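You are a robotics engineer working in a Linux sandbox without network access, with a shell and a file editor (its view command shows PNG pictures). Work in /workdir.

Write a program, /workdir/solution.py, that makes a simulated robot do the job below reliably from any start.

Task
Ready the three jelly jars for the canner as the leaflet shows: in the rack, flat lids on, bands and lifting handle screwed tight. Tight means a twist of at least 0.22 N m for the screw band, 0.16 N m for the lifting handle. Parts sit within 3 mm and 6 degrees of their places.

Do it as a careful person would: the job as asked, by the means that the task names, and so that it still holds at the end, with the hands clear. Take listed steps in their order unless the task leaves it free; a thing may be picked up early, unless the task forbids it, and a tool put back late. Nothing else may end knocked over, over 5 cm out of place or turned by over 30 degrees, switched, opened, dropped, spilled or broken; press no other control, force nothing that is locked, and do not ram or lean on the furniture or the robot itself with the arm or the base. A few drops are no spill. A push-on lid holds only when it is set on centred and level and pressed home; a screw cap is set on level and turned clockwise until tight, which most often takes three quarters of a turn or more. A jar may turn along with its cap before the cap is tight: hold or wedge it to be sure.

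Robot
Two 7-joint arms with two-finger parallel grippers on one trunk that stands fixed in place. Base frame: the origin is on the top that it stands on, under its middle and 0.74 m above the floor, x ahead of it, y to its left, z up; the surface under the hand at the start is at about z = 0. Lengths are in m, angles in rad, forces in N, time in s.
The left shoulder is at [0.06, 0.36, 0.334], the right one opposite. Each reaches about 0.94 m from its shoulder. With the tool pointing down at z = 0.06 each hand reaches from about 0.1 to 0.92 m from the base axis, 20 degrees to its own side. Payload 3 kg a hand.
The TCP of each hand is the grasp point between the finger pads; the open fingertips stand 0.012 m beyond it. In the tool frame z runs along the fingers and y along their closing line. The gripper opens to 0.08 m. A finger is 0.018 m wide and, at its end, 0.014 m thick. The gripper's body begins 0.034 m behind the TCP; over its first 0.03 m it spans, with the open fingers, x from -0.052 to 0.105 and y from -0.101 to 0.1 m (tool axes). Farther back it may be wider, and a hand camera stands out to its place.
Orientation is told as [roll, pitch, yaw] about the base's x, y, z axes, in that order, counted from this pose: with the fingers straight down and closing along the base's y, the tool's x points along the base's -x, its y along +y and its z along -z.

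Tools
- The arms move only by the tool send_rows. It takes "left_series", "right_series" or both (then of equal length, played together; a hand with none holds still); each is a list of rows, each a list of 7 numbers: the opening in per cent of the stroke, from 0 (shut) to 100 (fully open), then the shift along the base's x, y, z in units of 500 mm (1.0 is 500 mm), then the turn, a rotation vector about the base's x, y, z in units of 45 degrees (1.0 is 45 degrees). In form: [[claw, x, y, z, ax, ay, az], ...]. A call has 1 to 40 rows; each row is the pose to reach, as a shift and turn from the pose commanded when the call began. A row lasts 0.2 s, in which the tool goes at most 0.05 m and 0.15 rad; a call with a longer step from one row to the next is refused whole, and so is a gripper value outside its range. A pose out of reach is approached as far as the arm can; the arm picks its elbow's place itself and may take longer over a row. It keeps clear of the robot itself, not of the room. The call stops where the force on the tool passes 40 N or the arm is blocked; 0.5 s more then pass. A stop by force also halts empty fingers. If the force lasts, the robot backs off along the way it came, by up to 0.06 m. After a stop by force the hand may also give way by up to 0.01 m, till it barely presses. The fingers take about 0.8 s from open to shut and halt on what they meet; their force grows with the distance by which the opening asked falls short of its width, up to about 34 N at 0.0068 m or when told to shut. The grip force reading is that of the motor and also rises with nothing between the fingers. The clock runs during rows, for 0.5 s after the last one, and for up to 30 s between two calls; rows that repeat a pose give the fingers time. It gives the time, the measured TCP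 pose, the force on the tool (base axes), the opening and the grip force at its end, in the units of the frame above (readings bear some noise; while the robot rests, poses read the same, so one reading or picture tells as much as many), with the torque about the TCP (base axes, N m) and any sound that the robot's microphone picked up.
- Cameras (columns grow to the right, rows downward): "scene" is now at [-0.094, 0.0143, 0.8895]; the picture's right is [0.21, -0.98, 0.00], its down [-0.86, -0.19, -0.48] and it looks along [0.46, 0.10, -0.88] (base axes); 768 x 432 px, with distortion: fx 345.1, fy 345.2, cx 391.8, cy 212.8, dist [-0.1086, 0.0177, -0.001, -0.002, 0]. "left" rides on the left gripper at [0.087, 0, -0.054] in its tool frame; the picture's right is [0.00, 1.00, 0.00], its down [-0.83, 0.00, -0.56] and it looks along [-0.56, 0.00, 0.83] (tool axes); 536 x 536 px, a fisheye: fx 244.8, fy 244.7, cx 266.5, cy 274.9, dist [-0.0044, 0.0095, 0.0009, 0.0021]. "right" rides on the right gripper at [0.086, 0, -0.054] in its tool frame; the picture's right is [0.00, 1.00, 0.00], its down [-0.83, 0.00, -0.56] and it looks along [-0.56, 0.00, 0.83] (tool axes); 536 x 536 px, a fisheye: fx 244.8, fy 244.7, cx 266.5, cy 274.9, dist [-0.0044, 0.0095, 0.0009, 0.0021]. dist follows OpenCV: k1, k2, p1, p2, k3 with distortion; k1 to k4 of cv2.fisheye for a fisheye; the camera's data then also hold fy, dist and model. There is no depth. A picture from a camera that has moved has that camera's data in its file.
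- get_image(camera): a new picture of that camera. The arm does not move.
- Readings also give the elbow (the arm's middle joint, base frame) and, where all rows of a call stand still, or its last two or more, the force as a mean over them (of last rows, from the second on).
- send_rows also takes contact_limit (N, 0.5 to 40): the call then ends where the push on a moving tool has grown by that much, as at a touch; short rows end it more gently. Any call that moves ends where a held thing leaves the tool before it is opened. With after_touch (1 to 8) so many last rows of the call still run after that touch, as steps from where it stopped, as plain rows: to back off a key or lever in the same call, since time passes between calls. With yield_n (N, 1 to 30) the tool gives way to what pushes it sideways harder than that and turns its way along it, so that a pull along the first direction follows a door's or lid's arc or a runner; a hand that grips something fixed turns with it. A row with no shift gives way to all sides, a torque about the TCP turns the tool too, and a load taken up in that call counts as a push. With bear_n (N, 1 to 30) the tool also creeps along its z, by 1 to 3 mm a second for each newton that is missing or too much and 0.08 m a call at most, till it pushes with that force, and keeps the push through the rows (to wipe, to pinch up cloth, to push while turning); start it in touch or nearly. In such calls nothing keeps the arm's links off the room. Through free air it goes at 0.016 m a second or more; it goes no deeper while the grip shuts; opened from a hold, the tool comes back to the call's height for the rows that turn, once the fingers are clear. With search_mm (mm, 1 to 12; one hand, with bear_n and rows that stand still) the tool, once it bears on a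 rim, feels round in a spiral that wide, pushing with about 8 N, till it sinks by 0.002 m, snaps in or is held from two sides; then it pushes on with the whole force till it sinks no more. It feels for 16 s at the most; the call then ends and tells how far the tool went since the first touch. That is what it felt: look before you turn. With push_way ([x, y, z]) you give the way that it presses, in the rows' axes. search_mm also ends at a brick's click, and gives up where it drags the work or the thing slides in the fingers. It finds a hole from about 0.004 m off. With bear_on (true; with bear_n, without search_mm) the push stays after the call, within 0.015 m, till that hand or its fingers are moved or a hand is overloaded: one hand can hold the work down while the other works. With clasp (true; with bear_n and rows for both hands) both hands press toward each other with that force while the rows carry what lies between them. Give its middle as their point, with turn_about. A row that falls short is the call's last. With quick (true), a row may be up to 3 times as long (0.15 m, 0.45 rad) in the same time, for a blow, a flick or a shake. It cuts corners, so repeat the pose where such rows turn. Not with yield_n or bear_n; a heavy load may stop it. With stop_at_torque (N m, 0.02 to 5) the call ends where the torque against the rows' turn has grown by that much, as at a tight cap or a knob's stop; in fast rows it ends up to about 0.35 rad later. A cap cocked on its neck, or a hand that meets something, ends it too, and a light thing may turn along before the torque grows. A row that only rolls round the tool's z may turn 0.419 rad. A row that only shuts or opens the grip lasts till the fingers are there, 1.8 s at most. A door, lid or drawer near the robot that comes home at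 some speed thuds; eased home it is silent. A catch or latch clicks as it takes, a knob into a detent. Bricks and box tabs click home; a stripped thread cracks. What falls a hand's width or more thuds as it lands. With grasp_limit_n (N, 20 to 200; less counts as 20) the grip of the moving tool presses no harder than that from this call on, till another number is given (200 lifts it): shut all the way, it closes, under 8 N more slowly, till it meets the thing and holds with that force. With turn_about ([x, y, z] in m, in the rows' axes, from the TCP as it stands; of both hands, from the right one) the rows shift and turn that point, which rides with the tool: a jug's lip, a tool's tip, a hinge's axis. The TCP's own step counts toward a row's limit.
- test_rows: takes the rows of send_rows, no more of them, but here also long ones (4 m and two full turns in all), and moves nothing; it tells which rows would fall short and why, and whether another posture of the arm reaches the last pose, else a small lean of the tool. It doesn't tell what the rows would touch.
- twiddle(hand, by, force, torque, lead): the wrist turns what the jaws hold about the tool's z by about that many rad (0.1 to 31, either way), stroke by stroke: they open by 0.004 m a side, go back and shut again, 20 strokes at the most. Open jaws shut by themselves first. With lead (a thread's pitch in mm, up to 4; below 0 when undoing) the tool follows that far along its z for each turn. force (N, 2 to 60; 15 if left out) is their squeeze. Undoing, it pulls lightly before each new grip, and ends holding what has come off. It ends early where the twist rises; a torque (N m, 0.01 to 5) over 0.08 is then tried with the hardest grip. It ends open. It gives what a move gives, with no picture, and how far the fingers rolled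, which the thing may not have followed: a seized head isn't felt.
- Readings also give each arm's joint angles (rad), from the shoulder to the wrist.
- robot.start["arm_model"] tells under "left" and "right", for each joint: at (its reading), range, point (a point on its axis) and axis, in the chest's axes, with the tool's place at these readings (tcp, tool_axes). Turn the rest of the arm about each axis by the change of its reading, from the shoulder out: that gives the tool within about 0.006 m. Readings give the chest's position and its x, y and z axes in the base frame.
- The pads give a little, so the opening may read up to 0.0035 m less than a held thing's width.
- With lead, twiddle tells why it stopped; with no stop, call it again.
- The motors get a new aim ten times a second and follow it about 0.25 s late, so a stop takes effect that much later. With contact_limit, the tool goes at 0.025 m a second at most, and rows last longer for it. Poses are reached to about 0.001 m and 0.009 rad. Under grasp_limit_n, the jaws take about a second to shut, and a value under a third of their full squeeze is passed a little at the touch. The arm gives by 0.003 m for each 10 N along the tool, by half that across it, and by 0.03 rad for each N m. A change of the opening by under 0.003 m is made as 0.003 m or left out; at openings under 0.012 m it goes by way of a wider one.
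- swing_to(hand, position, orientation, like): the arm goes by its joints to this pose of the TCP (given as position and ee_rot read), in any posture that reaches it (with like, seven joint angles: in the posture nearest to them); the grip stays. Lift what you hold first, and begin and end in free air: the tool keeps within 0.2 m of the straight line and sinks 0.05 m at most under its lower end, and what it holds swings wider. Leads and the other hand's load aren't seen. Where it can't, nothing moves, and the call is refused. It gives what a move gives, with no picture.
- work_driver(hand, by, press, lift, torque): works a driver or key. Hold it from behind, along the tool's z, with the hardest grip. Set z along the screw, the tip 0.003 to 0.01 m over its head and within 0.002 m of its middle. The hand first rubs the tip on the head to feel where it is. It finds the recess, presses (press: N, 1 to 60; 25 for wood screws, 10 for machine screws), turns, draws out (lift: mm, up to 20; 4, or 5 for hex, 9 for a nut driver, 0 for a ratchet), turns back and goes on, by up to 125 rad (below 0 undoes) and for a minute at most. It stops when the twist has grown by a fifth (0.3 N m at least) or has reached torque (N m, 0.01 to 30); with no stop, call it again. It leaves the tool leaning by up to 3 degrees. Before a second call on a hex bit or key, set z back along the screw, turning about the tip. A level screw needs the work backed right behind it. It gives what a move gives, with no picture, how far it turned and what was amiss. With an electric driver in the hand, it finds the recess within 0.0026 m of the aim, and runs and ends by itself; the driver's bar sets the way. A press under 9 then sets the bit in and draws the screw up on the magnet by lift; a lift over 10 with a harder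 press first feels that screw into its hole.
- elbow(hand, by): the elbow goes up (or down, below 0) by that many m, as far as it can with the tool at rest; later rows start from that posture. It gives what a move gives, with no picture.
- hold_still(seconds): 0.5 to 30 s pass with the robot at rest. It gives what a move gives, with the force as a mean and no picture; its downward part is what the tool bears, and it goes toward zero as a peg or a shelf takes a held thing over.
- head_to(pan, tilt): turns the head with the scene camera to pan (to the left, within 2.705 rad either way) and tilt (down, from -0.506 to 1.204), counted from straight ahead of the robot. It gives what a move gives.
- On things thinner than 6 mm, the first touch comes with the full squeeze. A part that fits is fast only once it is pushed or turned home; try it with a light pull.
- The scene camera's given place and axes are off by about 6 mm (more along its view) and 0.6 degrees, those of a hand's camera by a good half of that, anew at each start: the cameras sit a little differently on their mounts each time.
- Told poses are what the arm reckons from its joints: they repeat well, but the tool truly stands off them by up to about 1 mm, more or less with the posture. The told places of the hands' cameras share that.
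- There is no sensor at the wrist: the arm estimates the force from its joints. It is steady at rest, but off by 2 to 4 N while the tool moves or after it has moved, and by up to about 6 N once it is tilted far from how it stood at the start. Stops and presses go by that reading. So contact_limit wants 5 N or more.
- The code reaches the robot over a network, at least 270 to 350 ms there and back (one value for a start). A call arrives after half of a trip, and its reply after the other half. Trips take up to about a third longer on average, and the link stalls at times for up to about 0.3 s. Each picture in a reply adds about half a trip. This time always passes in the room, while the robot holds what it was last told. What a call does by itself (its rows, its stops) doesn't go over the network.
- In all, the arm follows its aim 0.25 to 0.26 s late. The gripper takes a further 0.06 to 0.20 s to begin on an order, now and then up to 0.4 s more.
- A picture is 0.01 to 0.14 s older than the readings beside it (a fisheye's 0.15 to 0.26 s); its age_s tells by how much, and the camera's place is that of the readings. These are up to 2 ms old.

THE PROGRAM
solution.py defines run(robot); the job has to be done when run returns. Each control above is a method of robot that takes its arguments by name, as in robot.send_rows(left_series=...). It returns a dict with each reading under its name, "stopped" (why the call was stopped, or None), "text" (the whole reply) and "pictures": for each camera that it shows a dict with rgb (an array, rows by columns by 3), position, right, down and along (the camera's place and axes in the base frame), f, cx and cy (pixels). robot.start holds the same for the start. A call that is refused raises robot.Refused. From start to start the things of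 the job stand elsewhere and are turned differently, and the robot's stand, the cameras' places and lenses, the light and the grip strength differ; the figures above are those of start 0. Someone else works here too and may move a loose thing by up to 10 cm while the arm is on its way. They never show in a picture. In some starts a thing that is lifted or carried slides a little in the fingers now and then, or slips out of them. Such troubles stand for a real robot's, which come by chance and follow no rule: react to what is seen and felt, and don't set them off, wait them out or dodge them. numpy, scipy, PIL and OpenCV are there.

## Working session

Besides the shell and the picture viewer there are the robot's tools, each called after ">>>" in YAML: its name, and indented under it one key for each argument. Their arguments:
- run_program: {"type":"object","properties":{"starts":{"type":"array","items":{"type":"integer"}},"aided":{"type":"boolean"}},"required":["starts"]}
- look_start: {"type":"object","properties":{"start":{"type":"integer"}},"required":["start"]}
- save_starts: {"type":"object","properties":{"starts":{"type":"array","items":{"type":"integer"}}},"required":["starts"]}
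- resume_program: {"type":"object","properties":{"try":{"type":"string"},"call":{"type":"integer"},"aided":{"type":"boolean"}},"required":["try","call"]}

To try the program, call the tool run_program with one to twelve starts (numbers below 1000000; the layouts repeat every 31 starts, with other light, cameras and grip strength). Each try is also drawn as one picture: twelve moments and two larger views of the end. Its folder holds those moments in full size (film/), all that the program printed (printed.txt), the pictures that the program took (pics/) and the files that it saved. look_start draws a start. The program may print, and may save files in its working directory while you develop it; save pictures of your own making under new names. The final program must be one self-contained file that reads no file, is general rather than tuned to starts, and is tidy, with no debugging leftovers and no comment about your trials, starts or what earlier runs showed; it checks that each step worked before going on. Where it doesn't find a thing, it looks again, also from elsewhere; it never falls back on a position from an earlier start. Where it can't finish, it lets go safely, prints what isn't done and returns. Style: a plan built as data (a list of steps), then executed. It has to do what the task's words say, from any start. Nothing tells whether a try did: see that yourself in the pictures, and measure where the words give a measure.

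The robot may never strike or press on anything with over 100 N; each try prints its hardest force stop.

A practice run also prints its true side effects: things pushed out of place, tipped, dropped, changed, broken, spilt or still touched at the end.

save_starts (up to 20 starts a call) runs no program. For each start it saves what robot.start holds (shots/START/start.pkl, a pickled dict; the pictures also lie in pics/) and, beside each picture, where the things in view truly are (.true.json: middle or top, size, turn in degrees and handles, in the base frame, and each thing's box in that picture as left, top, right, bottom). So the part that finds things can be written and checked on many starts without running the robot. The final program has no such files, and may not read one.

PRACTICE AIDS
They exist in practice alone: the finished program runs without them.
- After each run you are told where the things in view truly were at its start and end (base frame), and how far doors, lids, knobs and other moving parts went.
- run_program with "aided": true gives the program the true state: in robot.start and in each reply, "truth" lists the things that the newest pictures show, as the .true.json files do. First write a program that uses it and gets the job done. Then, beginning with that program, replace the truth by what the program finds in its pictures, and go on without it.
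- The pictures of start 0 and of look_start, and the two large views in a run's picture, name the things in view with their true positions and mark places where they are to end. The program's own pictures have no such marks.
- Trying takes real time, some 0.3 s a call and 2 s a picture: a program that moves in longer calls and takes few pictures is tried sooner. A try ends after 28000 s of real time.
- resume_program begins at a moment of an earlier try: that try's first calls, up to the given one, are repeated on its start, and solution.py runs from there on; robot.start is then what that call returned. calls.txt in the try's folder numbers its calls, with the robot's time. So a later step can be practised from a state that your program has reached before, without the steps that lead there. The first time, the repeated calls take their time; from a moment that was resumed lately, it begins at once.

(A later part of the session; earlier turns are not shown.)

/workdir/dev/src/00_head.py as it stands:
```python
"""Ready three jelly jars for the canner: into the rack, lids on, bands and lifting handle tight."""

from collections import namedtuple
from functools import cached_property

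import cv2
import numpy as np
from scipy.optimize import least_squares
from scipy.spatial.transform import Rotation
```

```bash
        return View(picture, self.pose @ self.mount, self.pose, self.width, self.felt)

    def look_from(self, target, distance, heading, lean=0.0, leeway=0.8):
        """A picture of a point, along about the given heading; none if there is no such place."""
        headings, leans = heading + np.linspace(-leeway, leeway, 9), np.radians([-15.0, 0.0, 15.0, 30.0])
        sight = self.mount[:3, 3] + distance * self.mount[:3, 2]
        poses = frame(target) @ spin(Z, headings)[:, None] @ spin(Y, leans) @ frame(axes=TOOL_DOWN) @ frame(-sight)
        costs = 1.5 * np.abs(headings - heading)[:, None] + 4.0 * np.abs(leans - lean)
        return [self.look()] if self.go_to_best(poses.reshape(-1, 4, 4), costs.ravel()) else []

    def measure_grip(self, view):
        """Sees how the held thing sits in the fingers now, and leaves it out of the view."""
        kind, (x, y, z) = self.held.kind, self.pose[:3, :3].T
        guesses = [shifted(self.pose @ spin(Y, np.radians(pitch)) @ self.grip, -sag * Z)
                   for pitch in (0.0, -9.0, 9.0) for sag in (0.0, 0.007)]
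        tips = lambda pose: (y, np.cross(y, pose[:3, 2])) if kind in (LID, BAND) else (y,)
        pose, score = best_fit([view], kind, guesses, motions=lambda pose: free_motions(pose, (x, y, z), tips(pose)))
        log("     grip", kind.name, "was", describe(self.grip), "now", describe(inverse(self.pose) @ pose), "%.2f" % score)  # dev
        check(kind.name + " by touch", self.pose @ self.grip, self.pose)  # dev
        check(kind.name + " by sight", pose, self.pose)  # dev
        if score > 0.7 * kind.least_fit:
            self.grip = inverse(self.pose) @ facing(pose, y)
        view.cover(carry(self.pose @ self.grip, kind.points()))
        return score > 0.7 * kind.least_fit

    def park(self):
        """Waits out at its own side, with the hand high."""
        if not self.parked:
            out = np.sign(self.chain.shoulder[1])
            spots = grid((0.36, 0.44), out * np.array([0.56, 0.48, 0.4, 0.32, 0.24]), (0.34,))
            poses = frame(spots, TOOL_DOWN)[:, None] @ spin(Z, np.radians([-90.0, 0.0, 90.0]))
            self.go_to_best(poses.reshape(-1, 4, 4), np.repeat(-12.0 * np.abs(spots[:, 1]), 3), gap=0.04)
            self.rest, self.parked = self.q, True


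E
cat > dev/src/60_job.py <<'E'
# --------------------------------------------------------------------------- the work

def grip_of(pitch, height):
    """The tool's pose on a thing: over its axis, leaned about the closing line."""
    return frame(np.multiply.outer(height, Z)) @ spin(Y, pitch) @ frame(axes=TOOL_DOWN)


def way_to_grasp(goals):
    """The tool's way to a grasp and up with the thing; the camera looks from the second pose."""
    above = lifted(backed(goals, 0.07), hand_points(STROKE)[0])
    return [above, backed(goals, 0.07), backed(goals, 0.04), backed(goals, 0.02), goals,
            shifted(goals, 0.03 * Z), shifted(goals, 0.08 * Z)]


def way_to_release(points):
    """The tool's way down with a load and off again; the camera looks from the first pose."""
    return lambda goals: [lifted(shifted(goals, 0.06 * Z), points), shifted(goals, 0.03 * Z), goals,
                          backed(goals, 0.04), shifted(backed(goals, 0.04), 0.03 * Z)]


class Job:
    """The skills that the plan's steps use."""

    def __init__(self, robot):
        self.robot = robot
        self.world = World(View(robot.start["pictures"]["scene"]))
        self.hands = left, right = Hand(robot, "left", self.world), Hand(robot, "right", self.world)
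        left.other, right.other = right, left
        self.hand = left
        self.overviews = []
        self.doubt = None
        self.chance, self.variety = np.random.default_rng(0), 0.0

    def use(self, hand):
        hand.other.park()
        self.hand = hand
        return hand

    def vary(self, costs):
        """After a failure, other choices get their turn."""
        return costs + self.variety * self.chance.random(np.shape(costs))

    # ---- looking round

    def calibrate(self, hand):
        """Finds how the hand's camera sits on its mount, by the holes of the empty rack."""
        out, views = np.sign(hand.chain.shoulder[1]), []
        middle = spot_rack([View(self.robot.get_image(camera="scene")["pictures"]["scene"])])[0]
        for heading, distance, lean, aside in ((-1.8, 0.25, 0.26, 0.0), (-0.6, 0.34, 0.5, 0.07), (0.0, 0.27, 0.0, 0.0),
                                               (1.1, 0.25, 0.26, 0.0)):
            views += hand.look_from(middle + aside * out * Y, distance, self.vary(heading) * out, lean, 0.4)
        found = calibrate(views, hand.mount, middle)
        if found is None:
            raise Trouble(f"the {hand.side} camera does not see the rack's holes")
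        hand.mount, self.world.rack = found
        hand.felt, hand.calibrated = np.median([view.felt for view in views], 0), True

    def overview(self, middle, distance):
        """Pictures of a point from three sides, by the hand on whose side it lies."""
        out = 1.0 if middle[1] > 0.5 * self.world.rack[1, 3] else -1.0
        hand, turn, views = self.use(self.hands[out < 0.0]), self.vary(0.0), []
        for heading in (0.0, -1.6, -3.1):
            views += hand.look_from(middle * (1.0, 1.0, 0.0), distance, out * (heading + turn), 0.15)
        if len(views) < 2:
            raise Trouble("there is no place to look from")
        return views

    def survey(self):
        """Looks over the whole table."""
        world, views = self.world, {}
        for hand in self.hands:
            if not hand.calibrated:
                self.calibrate(self.use(hand))
            out = np.sign(hand.chain.shoulder[1])
            middle = np.array([0.35, world.rack[1, 3] + 0.23 * out, 0.0])
            views[hand] = middle, self.overview(middle, 0.4)
        self.overviews = [view for _, some in views.values() for view in some]
        if world.leaflet is None:
            world.measure_table(self.overviews)
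        if not world.measure_fixtures(self.overviews):
            raise Trouble("the boards or the leaflet do not show")
        for middle, some in views.values():
            world.search(some, middle, 0.31)

    def look_again(self, middle):
        """Looks closely round a point where something went otherwise than planned."""
        middle = np.array([np.clip(middle[0], 0.2, 0.5), middle[1], 0.0])
        views = self.overview(middle, 0.3)
        if np.linalg.norm(middle - self.world.rack[:3, 3]) < 0.25:
            self.review_rack(views)
        self.world.search(views, middle, 0.22)

    def review_rack(self, views):
        """Whatever no longer shows in its place is no longer counted as being there."""
        world = self.world
        world.locate_rack(views)
        for cup in range(3):
            while world.stack(cup) and not world.locate_stack(views, cup):
                world.things.remove(world.stack(cup)[-1])
        for handle in world.stack(STUD):
            if not world.still_placed(handle, views):
                world.things.remove(handle)

    # ---- planning

    def plan_release(self, hand, kind, grip, seats, costs, without):
        """The best Move that brings a thing, held in that way, to one of the seats."""
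        opening = kind.width(inverse(grip)[2, 3]) + 0.013
        points = np.vstack([hand_points(opening)[0], carry(grip, kind.points())])
        return hand.plan(seats @ inverse(grip), self.vary(costs), way_to_release(points), opening, without)

    def plan_placing(self, hand, thing, grip, place):
        seats = frame(self.world.seat(thing.kind, place)) @ spin(Z, circle(24))
        return self.plan_release(hand, thing.kind, grip, seats, np.zeros(len(seats)), [thing] + self.world.stack(place))

    def plan_setting_down(self, hand, thing, grip):
        """The best Move that leaves a thing on bare felt, upright if it can stand."""
        kind, (spots, room) = thing.kind, self.world.free_spots(self.overviews, [thing])
        leans = np.array([side * lean for lean in kind.rests for side in (-1.0, 1.0)])
        rests = spin(Y, np.radians(leans))
        rests = shifted(rests, -kind.lowest(rests)[:, None] * Z)
        roomy = carry(rests @ inverse(grip), hand_points(STROKE)[0])[..., 2].min(-1) > 0.004
        rests, leans = rests[roomy], np.abs(leans[roomy]) - min(kind.rests)
        far = np.linalg.norm((spots - thing.middle)[:, :2], axis=1)
        spot_costs = 5.0 * far + 40.0 * (0.12 - room) + 6.0 * np.abs(spots[:, 0] - 0.36)
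        spots, spot_costs = spots[np.argsort(spot_costs)[:25]], np.sort(spot_costs)[:25]
        seats = frame(spots)[:, None, None] @ spin(Z, circle(12))[:, None] @ rests
        costs = np.broadcast_to(spot_costs[:, None, None] + 0.1 * leans, seats.shape[:3])
        if not seats.size:
            return None
        return self.plan_release(hand, kind, grip, seats.reshape(-1, 4, 4), costs.ravel(), [thing])

    def plan_grasp(self, thing, place):
        """The best Move to a grasp with which the thing can go to its place or, with none given, to a free spot."""
        kind, stance = thing.kind, facing(thing.pose, np.cross(Z, thing.pose[:3, 2]))
        heights = kind.grips + (kind.spare_grips if place is None else ())
        pitches = np.arange(-180, 180, 4) if place is None else np.arange(kind.pitches[0], kind.pitches[1] + 1, 4)
        pitch, choice = grid(np.radians(pitches), np.arange(len(heights))).T
        grips = grip_of(pitch, np.take(heights, choice.astype(int)))
        goals = (stance @ spin(Z, circle(24)))[None] @ grips[:, None]
        tilt = np.pi - tilt_of(goals)
        costs = self.vary((4.0 * np.minimum(np.abs(pitch), 0.2) + 1.5 * pitch ** 2 + 0.7 * choice)[:, None]
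                          + 1.5 * tilt ** 2 + 3.0 * np.abs(goals[..., 2, 1]))
        costs[(tilt > 1.15) | (np.abs(goals[..., 2, 1]) > 0.5)] = np.inf
        costs[carry(inverse(grips), kind.points())[..., 2].min(-1) < -0.031] = np.inf
        widths = np.array([kind.width(height) for height in grips[:, 2, 3]])
        ease = costs.copy()
        for width in np.unique(widths):
            usable = np.isfinite(costs) & (widths == width)[:, None]
            ease[usable] += self.hand.tightness(goals[usable], width + 0.011, [thing])
        found = []
        for k in np.argsort(ease.min(1))[:np.isfinite(ease.min(1)).sum()]:
            if len(found) >= 4 and ease[k].min() > ease.min() + 0.5 or len(found) >= 10:
                break
            for hand in self.hands:
                onward = (self.plan_setting_down(hand, thing, inverse(grips[k])) if place is None
                          else self.plan_placing(hand, thing, inverse(grips[k]), place))
                for room, extra in ((0.02, 0.0), (0.011, 1.5)) if onward else ():
                    move = hand.plan(goals[k], costs[k] + extra, way_to_grasp, widths[k] + room, [thing])
                    if move:
                        found.append(move._replace(cost=move.cost + onward.cost))
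                        log("     option", hand.side, "pitch %.0f h %.3f open %.3f cost %.1f + %.1f" % (np.degrees(pitch[k]), grips[k, 2, 3], move.opening, move.cost, onward.cost))  # dev
        return min(found, key=lambda move: move.cost, default=None)

    # ---- taking and putting

    def approach(self, move):
        """Brings the open hand to where it sees the thing before its fingers."""
        hand = self.use(move.hand)
        hand.set_fingers(move.opening)
        if not hand.travel(move.way[0], move.q):
            raise Trouble(f"the {hand.side} arm has no clear way")
        if np.linalg.norm(twist(hand.pose, move.way[1])[0]) > 0.005:
            hand.glide(move.way[1])
        return hand

    def take(self, thing, move):
        """Grasps a thing and lifts it. Tells False if a closer look shows that the grasp has no room."""
        kind, before = thing.kind, thing.pose
        self.doubt = thing.middle
        hand = self.approach(move)
        self.world.refine(thing, hand.look())
        goal = facing(thing.pose, before[:3, 1]) @ inverse(before) @ move.way[4]
        if not np.isfinite(hand.tightness(goal[None], move.opening, [thing], slack=0.0005)[0]):
            hand.rise()
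            return False
        hand.glide(backed(goal, 0.055))
        hand.glide(goal, 0.005, contact_limit=12.0)
        grip = inverse(hand.pose) @ thing.pose
        hand.shut_on(kind, inverse(grip)[2, 3])
        hand.grip = facing(along(grip[:3, 3] * (1.0, 0.0, 1.0), grip[:3, 2] * (1.0, 0.0, 1.0)), Y)
        hand.held, hand.held_width = thing, hand.width
        self.world.things.remove(thing)
        hand.rise(0.03)
        return True

    def hover(self, hand, move):
        """Carries the held thing to above its goal and sees how it sits in the fingers."""
        if move is None or not hand.travel(move.way[0], move.q):
            raise Trouble(f"the {hand.side} arm has no way to put the {hand.held.kind.name} down")
        view = hand.look()
        return view if hand.measure_grip(view) else None

    def set_down(self, hand):
        """Leaves the held thing on a free spot."""
        thing = hand.held
        for _ in range(2):
            move, before = self.plan_setting_down(hand, thing, hand.grip), hand.grip
            self.hover(hand, move)
            if np.linalg.norm(before - hand.grip) < 0.1:
                break
        goal = shifted(move.way[2], -thing.kind.lowest(move.way[2] @ hand.grip) * Z)
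        self.doubt = goal[:3, 3]
        hand.glide(shifted(goal, 0.012 * Z), 0.02)
        hand.bear(6.0, 0.012)
        thing.pose = hand.pose @ hand.grip
        self.world.things.append(thing)
        hand.let_go()
        hand.rise()

    def aim(self, hand, place):
        """From above its place, the tool's pose that puts the held thing level onto it."""
        thing, world = hand.held, self.world
        for _ in range(4):
            view = self.hover(hand, self.plan_placing(hand, thing, hand.grip, place))
            if view is None:
                raise Trouble(f"the {thing.kind.name} does not show between the fingers")
            if not (world.stack(place) and world.locate_stack([view], place)):
                world.locate_rack([view])
                if world.stack(place) and not world.locate_stack([view], place):
                    raise Trouble("the jar does not show in its cup")
            now = hand.pose @ hand.grip
            goal = frame(world.seat(thing.kind, place)) @ inverse(along(now[:3, 3], now[:3, 2])) @ hand.pose
            shift, turn = twist(hand.pose, goal)
            if (np.linalg.norm(shift[:2]) < 0.02 and np.linalg.norm(turn) < 0.2
                    and np.isfinite(hand.tightness(goal[None], hand.width + 0.012, world.stack(place), 0.001)[0])):
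                return goal
        raise Trouble(f"the {thing.kind.name} cannot be lined up with its place")

    def seat(self, hand, place):
        """Lowers the held thing into its place, feeling for it if it comes to rest too high."""
        kind = hand.held.kind
        for _ in range(3):
            goal = self.aim(hand, place)
            hand.glide(shifted(goal, kind.way_in * Z), 0.015)
            hand.glide(shifted(goal, kind.way_in * Z))
            check(kind.name + " over its place", hand.pose @ hand.grip)  # dev
            hand.bear(8.0, kind.way_in)
            log("     high", hand.pose[2, 3] - goal[2, 3])  # dev
            if hand.pose[2, 3] - goal[2, 3] > 0.003:
                hand.bear(8.0, kind.way_in, search_mm=5.0 if kind is HANDLE else 3.0)
                log("     high after search", hand.pose[2, 3] - goal[2, 3])  # dev
            if -0.007 < hand.pose[2, 3] - goal[2, 3] < 0.003:
                return
            hand.rise(0.06)
        raise Trouble(f"the {kind.name} does not go down into its place")

    def fetch(self, kind, place):
        """Picks up a thing of that kind. Gives the hand, or None if something had to be set down elsewhere first."""
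        world = self.world
        if not world.loose(kind):
            self.survey()
        blockers = world.in_the_way(kind, place)
        things = sorted(world.loose(kind), key=lambda thing: self.vary(
            tilt_of(thing.pose) + np.linalg.norm(thing.middle - world.rack[:3, 3])))
        if not things:
            raise Trouble(f"no {kind.name} shows on the table")
        choices = [(thing, goal) for goal in (place, None) for thing in things]
        for thing, goal in [(thing, goal) for thing, goal in choices if thing in blockers or not blockers] + [
                (thing, None) for thing in blockers]:
            for _ in range(3):
                log("PLAN", kind.name, thing.middle, "tilt %.0f" % np.degrees(tilt_of(thing.pose)), goal)  # dev
                move = self.plan_grasp(thing, goal)
                if move is None:
                    break
                if self.take(thing, move):
                    if goal is not None:
                        return move.hand
                    self.set_down(move.hand)
                    return None
        raise Trouble(f"there is no room to grasp a {kind.name}")

    def put(self, kind, place):
        """Step: a thing of that kind goes to its place, and is seen to sit there."""
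        hand = next((hand for hand in self.hands if hand.held), None) or self.fetch(kind, place)
        if hand is None:
            return
        thing, self.doubt = hand.held, self.world.rack[:3, 3]
        self.seat(hand, place)
        thing.pose = frame((*(hand.pose @ hand.grip)[:2, 3], kind.seat))
        self.world.things.append(thing)
        hand.let_go()
        hand.rise(0.02)
        thing.place = place
        if not self.world.still_placed(thing, [hand.look()]):
            thing.place = None
            raise Trouble(f"the {kind.name} does not sit in its place")
        self.doubt = None

    # ---- screwing

    def plan_screwing(self, thing):
        """The best Move to a grasp from above, with the wrist wound back for a long stroke."""
        kind, without = thing.kind, self.world.stack(thing.place)
        goals = frame(thing.middle) @ spin(Z, circle(48)) @ grip_of(0.0, kind.grips[0])
        opening = kind.width(kind.grips[0]) + 0.014
        moves = [hand.plan(goals, self.vary(np.zeros(len(goals))), way_to_grasp, opening, without,
                           [hand.chain.high[6] - 0.42])
                 for hand in self.hands if np.isfinite(hand.tightness(goals, opening, without)).all()]
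        if not any(moves):
            raise Trouble(f"there is no room to turn the {kind.name}")
        return min(filter(None, moves), key=lambda move: move.cost)

    def stroke(self, hand, thread, turned):
        """Presses and turns as far as the wrist goes. Gives the whole turn so far, and whether the twist is reached."""
        hand.bear(thread.press)
        limits = {"bear_n": thread.press, "stop_at_torque": thread.torque}
        while hand.q[6] - hand.chain.low[6] > 0.6:
            pace = 0.2 if turned < thread.quick_turn - 0.3 else 0.07
            by = min(hand.q[6] - hand.chain.low[6] - 0.3, 39 * pace, thread.quick_turn - turned if pace > 0.1 else np.inf)
            turned += hand.roll(by, pace, **limits)
            check_turn(hand, turned)  # dev
            if hand.stopped:
                hand.bear(thread.press)
                turned += hand.roll(0.28, 0.025, **limits)
                check_turn(hand, turned)  # dev
                if hand.stopped:
                    return turned, True
        return turned, False

    def tighten(self, kind, place):
        """Step: the band or handle is screwed down till the twist stops the hand twice."""
        world, thread, height = self.world, kind.thread, kind.grips[0]
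        thing = world.placed(kind, place)
        self.doubt = thing.middle
        hand = self.approach(self.plan_screwing(thing))
        if not world.still_placed(thing, [hand.look()]):
            raise Trouble(f"the {kind.name} does not sit in its place")
        opening, turned, tight = hand.opening, 0.0, False
        while not tight and turned < thread.most_turn:
            goal = facing(frame(thing.middle + height * Z, TOOL_DOWN), hand.pose[:3, 1])
            if hand.pose[2, 3] - goal[2, 3] > 0.04:
                hand.glide(backed(goal, 0.03))
            hand.glide(goal, 0.005, contact_limit=12.0)
            hand.shut_on(kind, height)
            turned, tight = self.stroke(hand, thread, turned)
            thing.pose = frame((*hand.pose[:2, 3], max(hand.pose[2, 3] - height + 0.0005, thread.home)))
            hand.set_fingers(opening)
            hand.send(np.outer((0.5, 1.0), 0.016 * Z))
            if not tight:
                hand.roll(hand.q[6] - hand.chain.high[6] + 0.3, 0.38)
        hand.rise(0.06)
        if not tight:
            raise Trouble(f"the {kind.name} does not come tight")
        thing.pose[2, 3] = thread.home
        if not world.still_placed(thing, [hand.look()]):
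            raise Trouble(f"the {kind.name} is not screwed home")
        thing.tight, self.doubt = True, None

    # ---- carrying out the plan

    def is_done(self, step):
        thing = self.world.placed(step.kind, step.place)
        return thing is not None and (thing.tight or step.action is not Job.tighten)

    def clear_hand(self):
        """After a failure: the hand gets clear of things, and sets down what it still holds."""
        hand = self.hand
        if not hand.held:
            if hand.opening == 0.0 and hand.width > 0.008:
                hand.set_fingers(min(hand.width + 0.014, STROKE))
            if carry(hand.pose, hand.outline())[:, 2].min() < 0.14:
                hand.glide(backed(hand.pose, 0.04), 0.02, 0.03)
        hand.rise(0.01)
        if hand.held:
            self.set_down(hand)

    def next_step(self, plan):
        """The first step that is not done, after looking at whatever is in doubt; None if all is seen to be done."""
        if self.world.leaflet is None:
            self.survey()
        if self.doubt is not None:
            self.clear_hand()
            self.look_again(self.doubt)
            self.doubt = None
        if all(map(self.is_done, plan)):
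            self.review_rack(self.overview(self.world.rack[:3, 3], 0.3))
        return next((step for step in plan if not self.is_done(step)), None)

    def carry_out(self, plan):
        """Works through the plan. Gives the steps that are not done."""
        for hand in self.hands:
            hand.rise(max(0.37 - hand.pose[2, 3], 0.0))
            hand.rest = hand.q
        attempts = 0
        while attempts < MOST_ATTEMPTS:
            attempts += 1
            try:
                step = self.next_step(plan)
                if step is None:
                    break
                log("STEP", step.words)  # dev
                step.action(self, step.kind, step.place)
                if self.is_done(step):
                    attempts, self.variety = 0, 0.0
            except Trouble as trouble:
                print("Trying again:", trouble)
                log("TROUBLE", trouble)  # dev
                self.variety = 0.4 * attempts
        for finish in (self.clear_hand, self.hand.park, self.hand.other.park):
            try:
                finish()
            except Trouble as trouble:
                print("While clearing the hands:", trouble)
        return [step for step in plan if not self.is_done(step)]


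# --------------------------------------------------------------------------- the plan

Step = namedtuple("Step", "action kind place words")

MOST_ATTEMPTS = 7
PLAN = (
    [Step(Job.put, JAR, cup, f"jar {cup + 1} into the rack") for cup in range(3)]
    + [Step(Job.put, LID, cup, f"flat lid onto jar {cup + 1}") for cup in range(3)]
    + [step for cup in range(3) for step in (Step(Job.put, BAND, cup, f"screw band onto jar {cup + 1}"),
                                             Step(Job.tighten, BAND, cup, f"screw band of jar {cup + 1} tight"))]
    + [Step(Job.put, HANDLE, STUD, "lifting handle onto the stud"),
       Step(Job.tighten, HANDLE, STUD, "lifting handle tight")]
)


def run(robot):
    robot = Spy(robot)  # dev
    undone = Job(robot).carry_out(PLAN)
    print("Not done: " + "; ".join(step.words for step in undone) if undone else "The jars are ready for the canner.")
E
python3 - <<'E'
p='/workdir/dev/src/40_world.py'; s=open(p).read()
s=s.replace('''    def adopt(self''','''    def still_placed(self, thing, views):
        """Whether the views show a placed thing sitting level on what is under it; its place is made exact."""
        kind, stack = thing.kind, self.stack(thing.place)
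        hiders = RACK.solids(self.rack)[2:] + [
            solid for other in self.things if other not in stack for solid in other.kind.solids(other.pose)]
        level, score = fit(views, kind, thing.pose, (0.005, 0.003, 0.002, 0.0015), sliding, hiders)
        free, free_score = fit(views, kind, level, (0.004, 0.003, 0.002, 0.0015), hiders=hiders)
        off = level[:2, 3] - self.seat(kind, thing.place)[:2]
        log("     placed?", kind.name, "off", off * 1000, "moved", (level[:2, 3] - thing.middle[:2]) * 1000, "score %.2f free %.2f" % (score, free_score), "dz %.1f tilt %.1f" % (1000 * (free[2, 3] - level[2, 3]), np.degrees(tilt_of(free))))  # dev
        check(kind.name, level)  # dev
        if score < max(0.8 * kind.least_fit, free_score - 0.2) or np.linalg.norm(off) > (0.012 if kind.thread else kind.play):
            return False
        for each in stack if kind is BAND else [thing]:
            each.pose = frame((*level[:2, 3], each.middle[2]))
        return True

    def in_the_way(self, kind, place):
        """The loose things that lie on a place or close by it."""
        column = self.seat(kind, place) + np.linspace(kind.bottom, 0.1, 12)[:, None] * Z
        return [thing for thing in self.things if thing.place is None
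                and clearance(column, thing.kind.solids(thing.pose)) < kind.parts[0][0] + 0.006]

    def adopt(self''')
s=s.replace('''    def search(self''','''    def refine(self, thing, view):
        """Makes a loose thing's pose exact by a close view."""
        kind, hiders = thing.kind, self.hiders() + [
            solid for other in self.things if other is not thing for solid in other.kind.solids(other.pose)]
        near, score = fit([view], kind, thing.pose, motions=sliding, hiders=hiders)
        log("     near", kind.name, (near[:2, 3] - thing.middle[:2]) * 1000, "%.2f" % score)  # dev
        if score < 0.7 * kind.least_fit or np.linalg.norm(near[:3, 3] - thing.middle) > 0.007:
            raise Trouble(f"the {kind.name} is not where it was seen")
        thing.views = thing.views[-4:] + [view]
        pose = kind.settle(thing.views, fit(thing.views, kind, near, (0.004, 0.003, 0.002, 0.0015), hiders=hiders)[0])
        thing.pose = fit([view], kind, pose, (0.003, 0.002, 0.0015), sliding, hiders)[0]
        check(kind.name, thing.pose)  # dev

    def hiders(self):
        return LEAFLET.solids(self.leaflet) + [solid for board, pose in self.boards.items() for solid in board.solids(pose)]

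    def search(self''')
s=s.replace('''        hiders = LEAFLET.solids(self.leaflet) + [s for board, pose in self.boards.items() for s in board.solids(pose)[1:]]
''','''        hiders = self.hiders()
''')
open(p,'w').write(s)
E
cat > dev/src/devlog.py <<'E'
import time, pickle, os
np.set_printoptions(precision=4, suppress=True, linewidth=220)
_LOG = []; _T = {'truth': None, 'n': 0, 'clock': 0.0}
def log(*a):
    if not _LOG: _LOG.append(open('log.txt', 'w', buffering=1) if '/runs/' in os.getcwd() else open('/tmp/log.txt', 'w', buffering=1))
    print(*[np.round(x, 4 if np.abs(x).max() < 1 else 1) if isinstance(x, (np.ndarray, np.floating)) and np.size(x) and np.size(x) != 7 else x for x in a], file=_LOG[0])
def log_reply(side, r):
    extra = [l[:260] for l in r["text"].split("\n") if not l.startswith(("left", "right", "chest", "head", "clock"))] if _T['n'] else ''
    log("  #%d" % _T['n'], side[0], r["clock"], r[side + "_position"], r[side + "_ee_rot"], "F", r[side + "_force"], "Tz", r[side + "_ft_torque"][2], "w", r[side + "_grip_width"], "q7", r[side + "_joint angles"][6], extra or "")
def describe(g):
    a = g[:3, 2]
    return "(%.1f %.1f %.1f p%.1f r%.1f)" % (*(1000 * g[:3, 3]), np.degrees(np.arctan2(a[0], -a[2])), np.degrees(np.arcsin(a[1])))
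def nearest(name, p):
    T = [t for t in _T['truth'] or [] if t['name'].endswith(name.split()[0]) and 'centre' in t]
    return min(T, key=lambda t: np.linalg.norm(np.array(t['centre']) - p)) if T else None
def check(name, pose, tool=None):
    t = nearest(name, pose[:3, 3])
    if t:
        e = 1000 * (pose[:3, 3] - t['centre']) * ((1, 1, 0) if name == 'rack' else 1)
        if tool is not None: e = e @ tool[:3, :3]
        log("       ERR", name, np.round(e, 1), "tilt %.1f true %s" % (np.degrees(tilt_of(pose)), t['tilt']), t['centre'], t['yaw'])
def check_turn(hand, turned):
    p = hand.pose[:3, 3]
    log("     turned %.2f" % turned, [(n, t['centre'], t['yaw'], t['tilt']) for n in (('band', 'jar', 'rack') if p[2] < 0.1 else ('handle', 'rack')) for t in [nearest(n, p)] if t])
def keep_picture(hand, picture):
    with open('views.pkl' if '/runs/' in os.getcwd() else '/tmp/views.pkl', 'ab') as f:
        pickle.dump(dict(n=_T['n'], side=hand.side, tool=hand.pose, mount=hand.mount, width=hand.width, felt=hand.felt, truth=_T['truth'],
                         held=hand.held and hand.held.kind.name, grip=hand.grip, pic={k: v for k, v in picture.items() if k != 'rgb'}), f)
    log("  #%d picture" % _T['n'], hand.side)
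class Spy:
    def __init__(s, robot): s.robot, s.start, s.Refused = robot, robot.start, robot.Refused; _T['truth'] = robot.start.get('truth')
    def __getattr__(s, name):
        def call(**k):
            r = getattr(s.robot, name)(**k); _T['n'] += 1
            if r.get('truth'): _T['truth'] = r['truth']
            return r
        return call
E
python3 dev/build.py dev/lib.py && python3 -c "import sys; sys.path.insert(0,'dev'); import lib" && python3 -m pyflakes dev/lib.py 2>&1 | head
```

```text
python3.13: No module named pyflakes
```

```bash
cd /workdir; ls; ls dev dev/src; wc -l dev/src/*; cat dev/build.py
```

```text
dev
pics
runs
shots
solution.py
start0
dev:
__pycache__
a.png
build.py
common.py
data.py
fake.py
kin.py
lib.py
mont.py
sheet.py
sheet0.png
sheet12.png
sheet18.png
sheet24.png
sheet30.png
sheet6.png
src
survey.py
t1.py
t2.py
t3.py
t4.py
t5.py
xlib.py

dev/src:
00_head.py
05_const.py
10_geometry.py
20_arm.py
30_camera.py
32_fit.py
34_rack.py
35_table.py
36_things.py
40_world.py
50_hand.py
60_job.py
devlog.py
   10 dev/src/00_head.py
    9 dev/src/05_const.py
  137 dev/src/10_geometry.py
  107 dev/src/20_arm.py
  136 dev/src/30_camera.py
  131 dev/src/32_fit.py
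   99 dev/src/34_rack.py
   98 dev/src/35_table.py
  191 dev/src/36_things.py
  226 dev/src/40_world.py
  246 dev/src/50_hand.py
  436 dev/src/60_job.py
   37 dev/src/devlog.py
 1863 total
import sys,glob,re,os
# build.py out [final] [extra files...]
out=sys.argv[1]; final='final' in sys.argv[2:]
extra=[a for a in sys.argv[2:] if a.endswith('.py')]
skip=[a[1:] for a in sys.argv[2:] if a.startswith('-')]
src=''
for f in sorted(glob.glob('/workdir/dev/src/[0-9]*.py')):
    if any(os.path.basename(f).startswith(s) for s in skip): continue
    src+=open(f).read()
    if f.endswith('00_head.py') and not final: src+=open('/workdir/dev/src/devlog.py').read()
for f in extra: src+=open(f).read()
if final:
    src='\n'.join(l for l in src.split('\n') if not l.rstrip().endswith('# dev'))
    src=src.replace(' as why:',':')
open(out,'w').write(src.rstrip('\n')+'\n')
```

```bash
cd /workdir/dev/src; cat 00_head.py 05_const.py 10_geometry.py 20_arm.py
```

```text
"""Ready three jelly jars for the canner: into the rack, lids on, bands and lifting handle tight."""

from collections import namedtuple
from functools import cached_property

import cv2
import numpy as np
from scipy.optimize import least_squares
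from scipy.spatial.transform import Rotation

# --------------------------------------------------------------------------- sizes (m)

STROKE = 0.08
ROW_SHIFT, ROW_TURN = 0.5, np.pi / 4.0
FELT_CHROMA = (-0.08, -0.33)
RACK_RADIUS, RACK_FLOOR, CUP_SPREAD, CUP_RIM, HOLE_SPREAD = 0.086, 0.003, 0.0522, 0.026, 0.0161
BOARD_TOP, PEDESTAL_TOP = 0.012, 0.027
CARRY_HEIGHT = 0.085

# --------------------------------------------------------------------------- geometry

X, Y, Z = np.eye(3)
TOOL_DOWN = np.diag([-1.0, 1.0, -1.0])


def unit(v):
    v = np.asarray(v, float)
    return v / (np.linalg.norm(v, axis=-1, keepdims=True) + 1e-12)


def angle_between(a, b):
    return np.arccos(np.clip(np.sum(unit(a) * unit(b), -1), -1.0, 1.0))


def frame(position=(0.0, 0.0, 0.0), axes=np.eye(3)):
    """Homogeneous transform(s) from a position and a matrix whose columns are the axes."""
    position, axes = np.asarray(position, float), np.asarray(axes, float)
    out = np.zeros(np.broadcast_shapes(position.shape[:-1], axes.shape[:-2]) + (4, 4))
    out[..., :3, :3], out[..., :3, 3], out[..., 3, 3] = axes, position, 1.0
    return out


def inverse(pose):
    back = np.swapaxes(pose[..., :3, :3], -1, -2)
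    return frame(-(back @ pose[..., :3, 3:])[..., 0], back)


def carry(pose, points):
    """Points (n, 3) of a frame, or of a stack of frames, in the parent frame."""
    return np.asarray(points, float) @ np.swapaxes(pose[..., :3, :3], -1, -2) + pose[..., None, :3, 3]


def spin(axis, angle, through=(0.0, 0.0, 0.0)):
    """Transform(s) that turn by angle about the line through a point along a unit axis."""
    x, y, z = axis
    cross = np.array([[0.0, -z, y], [z, 0.0, -x], [-y, x, 0.0]])
    angle = np.asarray(angle, float)[..., None, None]
    axes = np.eye(3) + np.sin(angle) * cross + (1.0 - np.cos(angle)) * (cross @ cross)
    through = np.asarray(through, float)
    return frame(through - axes @ through, axes)


def shifted(pose, by):
    return frame(by) @ pose


def level_pose(x, y, yaw):
    return shifted(spin(Z, yaw), (x, y, 0.0))


def along(position, axis):
    """The frame at a position whose z is the given axis, turned as little as possible."""
    axis = unit(axis)
    hinge = np.cross(Z, axis)
    hinge = unit(hinge) if np.linalg.norm(hinge) > 1e-9 else X
    return shifted(spin(hinge, angle_between(Z, axis)), position)


def facing(pose, y):
    """The same place and z axis, with the y axis as near as may be to the given direction."""
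    x = np.cross(y, pose[:3, 2])
    x = unit(x) if np.linalg.norm(x) > 1e-6 else pose[:3, 0]
    return frame(pose[:3, 3], np.stack([x, np.cross(pose[:3, 2], x), pose[:3, 2]], -1))


def backed(poses, by):
    """Tool pose(s) drawn back along the fingers."""
    return poses @ frame(-by * Z)


def tilt_of(poses):
    return angle_between(poses[..., :3, 2], Z)


def twist(start, goal):
    """Shift and rotation vector, in the parent's axes, that lead from one pose to another."""
    return goal[:3, 3] - start[:3, 3], Rotation.from_matrix(goal[:3, :3] @ start[:3, :3].T).as_rotvec()


def nudge(change):
    """The transform of six numbers: a shift and a rotation vector."""
    return frame(change[:3], Rotation.from_rotvec(change[3:]).as_matrix())


def ring(radius, height, count):
    angle = np.linspace(0.0, 2.0 * np.pi, count, endpoint=False)
    return np.stack([radius * np.cos(angle), radius * np.sin(angle), np.full(count, height)], -1)


def circle(count):
    return np.linspace(-np.pi, np.pi, count, endpoint=False)


def grid(*axes):
    return np.stack(np.meshgrid(*axes, indexing="ij"), -1).reshape(-1, len(axes))


class Solid:
    """A box (three half sizes) or a cylinder along z (radius and half height), with rounded edges."""

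    def __init__(self, pose, half, rounding=0.0):
        self.pose, self.half, self.rounding = pose, np.asarray(half, float), rounding
        self.bound = np.linalg.norm(self.half) + rounding

    def distance(self, points):
        local = np.abs((points - self.pose[:3, 3]) @ self.pose[:3, :3])
        if len(self.half) == 2:
            local = np.stack([np.hypot(local[..., 0], local[..., 1]), local[..., 2]], -1)
        local = local - self.half
        outside = np.sqrt(np.sum(np.maximum(local, 0.0) ** 2, -1))
        return outside + np.minimum(local.max(-1), 0.0) - self.rounding


def block(low, high):
    low, high = np.asarray(low, float), np.asarray(high, float)
    return Solid(frame((low + high) / 2.0), (high - low) / 2.0)


def capsule(a, b, radius):
    return Solid(along((a + b) / 2.0, b - a), (0.0, np.linalg.norm(b - a) / 2.0), radius)


def clearance(points, solids, radii=0.0, most=0.08):
    """Least distance (up to most) of each set of balls, points[..., ball, xyz], from the solids."""
    least = np.full(points.shape[:-2], most)
    if least.size:
        flat = points.reshape(-1, 3)
        low, high = flat.min(0), flat.max(0)
        reach = most + np.max(radii)
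        for solid in solids:
            centre = solid.pose[:3, 3]
            if np.linalg.norm(centre - np.clip(centre, low, high)) < solid.bound + reach:
                least = np.minimum(least, (solid.distance(points) - radii).min(-1))
    return least


# --------------------------------------------------------------------------- the arm's model

def turn_between(axis, a, b):
    """Angle about a unit axis that takes the vector(s) a to b."""
    return np.arctan2(np.cross(a, b) @ axis, np.sum(a * b, -1) - (a @ axis) * (b @ axis))


def two_turns(outer, inner, a, b):
    """Both angle pairs about two square axes, inner first, that take a to b (nan where none does)."""
    on_outer, on_inner = b @ outer, a @ inner
    rest = np.sum(a * a, -1) - on_outer ** 2 - on_inner ** 2
    side = np.sqrt(np.where(rest >= 0.0, rest, np.nan)) * np.array([[1.0], [-1.0]])
    middle = on_outer[:, None] * outer + on_inner[:, None] * inner + side[..., None] * np.cross(outer, inner)
    return turn_between(outer, middle, b).ravel(), turn_between(inner, a, middle).ravel()


def hand_points(opening):
    """Points on the fingers and on the gripper's body with its camera (tool frame), and a margin for each."""
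    fingers = [(x, side * (opening / 2.0 + out), z)
               for z, thick in ((0.012, 0.014), (0.0, 0.015), (-0.012, 0.02), (-0.024, 0.027))
               for x in (-0.009, 0.0, 0.009) for out in (0.0, thick) for side in (-1.0, 1.0)]
    across = np.linspace(-0.1, 0.1, 11)
    body = np.vstack([grid((-0.028, 0.0, 0.028), across, (-0.036,)), grid((-0.031, 0.031), across, (-0.065, -0.1)),
                      grid((-0.051,), (-0.025, 0.0, 0.025), (-0.048, -0.07, -0.095)),
                      grid((0.055, 0.08, 0.103), (-0.018, 0.0, 0.018), (-0.036, -0.08))])
    return np.vstack([fingers, body]), np.repeat([0.0, 0.004], [len(fingers), len(body)])


class Chain:
    """Kinematics of one arm, with balls that cover its links."""

    def __init__(self, model, chest):
        axis, point = unit(model["axis"]), np.array(model["point"]) + chest
        tool = frame(np.array(model["tcp"]) + chest, Rotation.from_matrix(np.transpose(model["tool_axes"])).as_matrix())
        for j in range(6, -1, -1):
            back = spin(axis[j], -model["at"][j], point[j])
            axis[j + 1:], point[j + 1:], tool = axis[j + 1:] @ back[:3, :3].T, carry(back, point[j + 1:]), back @ tool
        self.axis, self.point, self.tool = axis, point, tool
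        self.low, self.high = np.array(model["range"]).T
        self.shoulder, upper, elbow, self.wrist = point[0], point[2], point[3], point[5]
        fore = self.wrist + axis[4] * ((elbow - self.wrist) @ axis[4])
        flange, palm = carry(tool, [(0.0, 0.0, -0.27), (0.0, 0.0, -0.12)])
        self.bones = [(2, (self.shoulder + upper) / 2.0, upper, 0.065),
                      (3, elbow - 0.06 * axis[3], elbow + 0.06 * axis[3], 0.065),
                      (4, fore + 0.15 * (self.wrist - fore), fore + 0.75 * (self.wrist - fore), 0.065),
                      (4, self.wrist - 0.07 * axis[5], self.wrist + 0.07 * axis[5], 0.055),
                      (6, flange, palm, 0.047)]
        self.radii = np.repeat([bone[3] for bone in self.bones], 4)

    def links(self, q):
        poses = [spin(self.axis[0], q[..., 0], self.point[0])]
        for j in range(1, 7):
            poses.append(poses[-1] @ spin(self.axis[j], q[..., j], self.point[j]))
        return poses

    def place(self, q):
        """Tool pose(s) and the centres of the links' balls at the joint angles q."""
        links = self.links(q)
        balls = [carry(links[j], np.linspace(a, b, 4)) for j, a, b, _ in self.bones]
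        return links[6] @ self.tool, np.concatenate(balls, -2)

    def column(self):
        """The fixed foot and the shoulder."""
        foot = self.shoulder * (1.0, 1.0, 0.0)
        return [block(foot + (-0.15, -0.09, 0.0), foot + (0.0, 0.09, 0.13)),
                Solid(frame(foot), (0.07, 0.2)),
                capsule(foot + 0.26 * Z, self.shoulder, 0.1)]

    def solids(self, q):
        """The whole arm as an obstacle."""
        tool, balls = self.place(q)
        limbs = [capsule(balls[4 * i], balls[4 * i + 3], bone[3]) for i, bone in enumerate(self.bones)]
        hand = [Solid(tool @ frame((0.0, 0.0, -0.045)), (0.032, 0.1, 0.057)),
                Solid(tool @ frame((0.026, 0.0, -0.065)), (0.08, 0.025, 0.032))]
        return self.column() + limbs + hand

    def margin(self, q):
        return np.minimum(q - self.low, self.high - q).min(-1)

    def postures(self, poses, last=None):
        """All postures that reach the poses, for a set of angles of the last joint: (pose index, q)."""
        axis, point = self.axis, self.point
        if last is None:
            last = np.linspace(self.low[6] + 0.12, self.high[6] - 0.12, 48)
        last = np.broadcast_to(last, (len(poses), np.shape(last)[-1]))
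        index, q7 = np.repeat(np.arange(len(poses)), last.shape[1]), last.ravel()
        sixth = (poses @ inverse(self.tool))[index] @ spin(axis[6], -q7, point[6])
        shoulder = carry(inverse(sixth), [self.shoulder])[:, 0] - self.wrist
        upper, fore = self.shoulder - point[3], self.wrist - point[3]
        cosine = (upper @ upper + fore @ fore - np.sum(shoulder ** 2, -1)) / (
            2.0 * np.linalg.norm(upper) * np.linalg.norm(fore))
        q4 = turn_between(axis[3], fore, upper) - np.arccos(np.where(np.abs(cosine) < 1.0, cosine, np.nan))
        q4 = np.mod(q4, 2.0 * np.pi)
        keep = (q4 > self.low[3]) & (q4 < self.high[3])
        index, q4, q7, sixth, shoulder = index[keep], q4[keep], q7[keep], sixth[keep], shoulder[keep]
        bent = carry(spin(axis[3], -q4, point[3]), [self.shoulder])[:, 0] - self.wrist
        q5, q6 = two_turns(axis[4], axis[5], shoulder, bent)
        index, q4, q7, sixth = np.tile(index, 2), np.tile(q4, 2), np.tile(q7, 2), np.tile(sixth, (2, 1, 1))
        third = (sixth @ spin(axis[5], -q6) @ spin(axis[4], -q5) @ spin(axis[3], -q4))[:, :3, :3]
        q1, q2 = two_turns(axis[0], axis[1], np.tile(axis[2], (len(third), 1)), third @ axis[2])
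        rest = (spin(axis[1], -q2) @ spin(axis[0], -q1))[:, :3, :3] @ np.tile(third, (2, 1, 1))
        q3 = turn_between(axis[2], axis[1], rest @ axis[1])
        q = np.stack([q1, q2, q3, *(np.tile(v, 2) for v in (q4, q5, q6, q7))], -1)
        keep = self.margin(q) > 0.0
        return np.tile(index, 2)[keep], q[keep]
```

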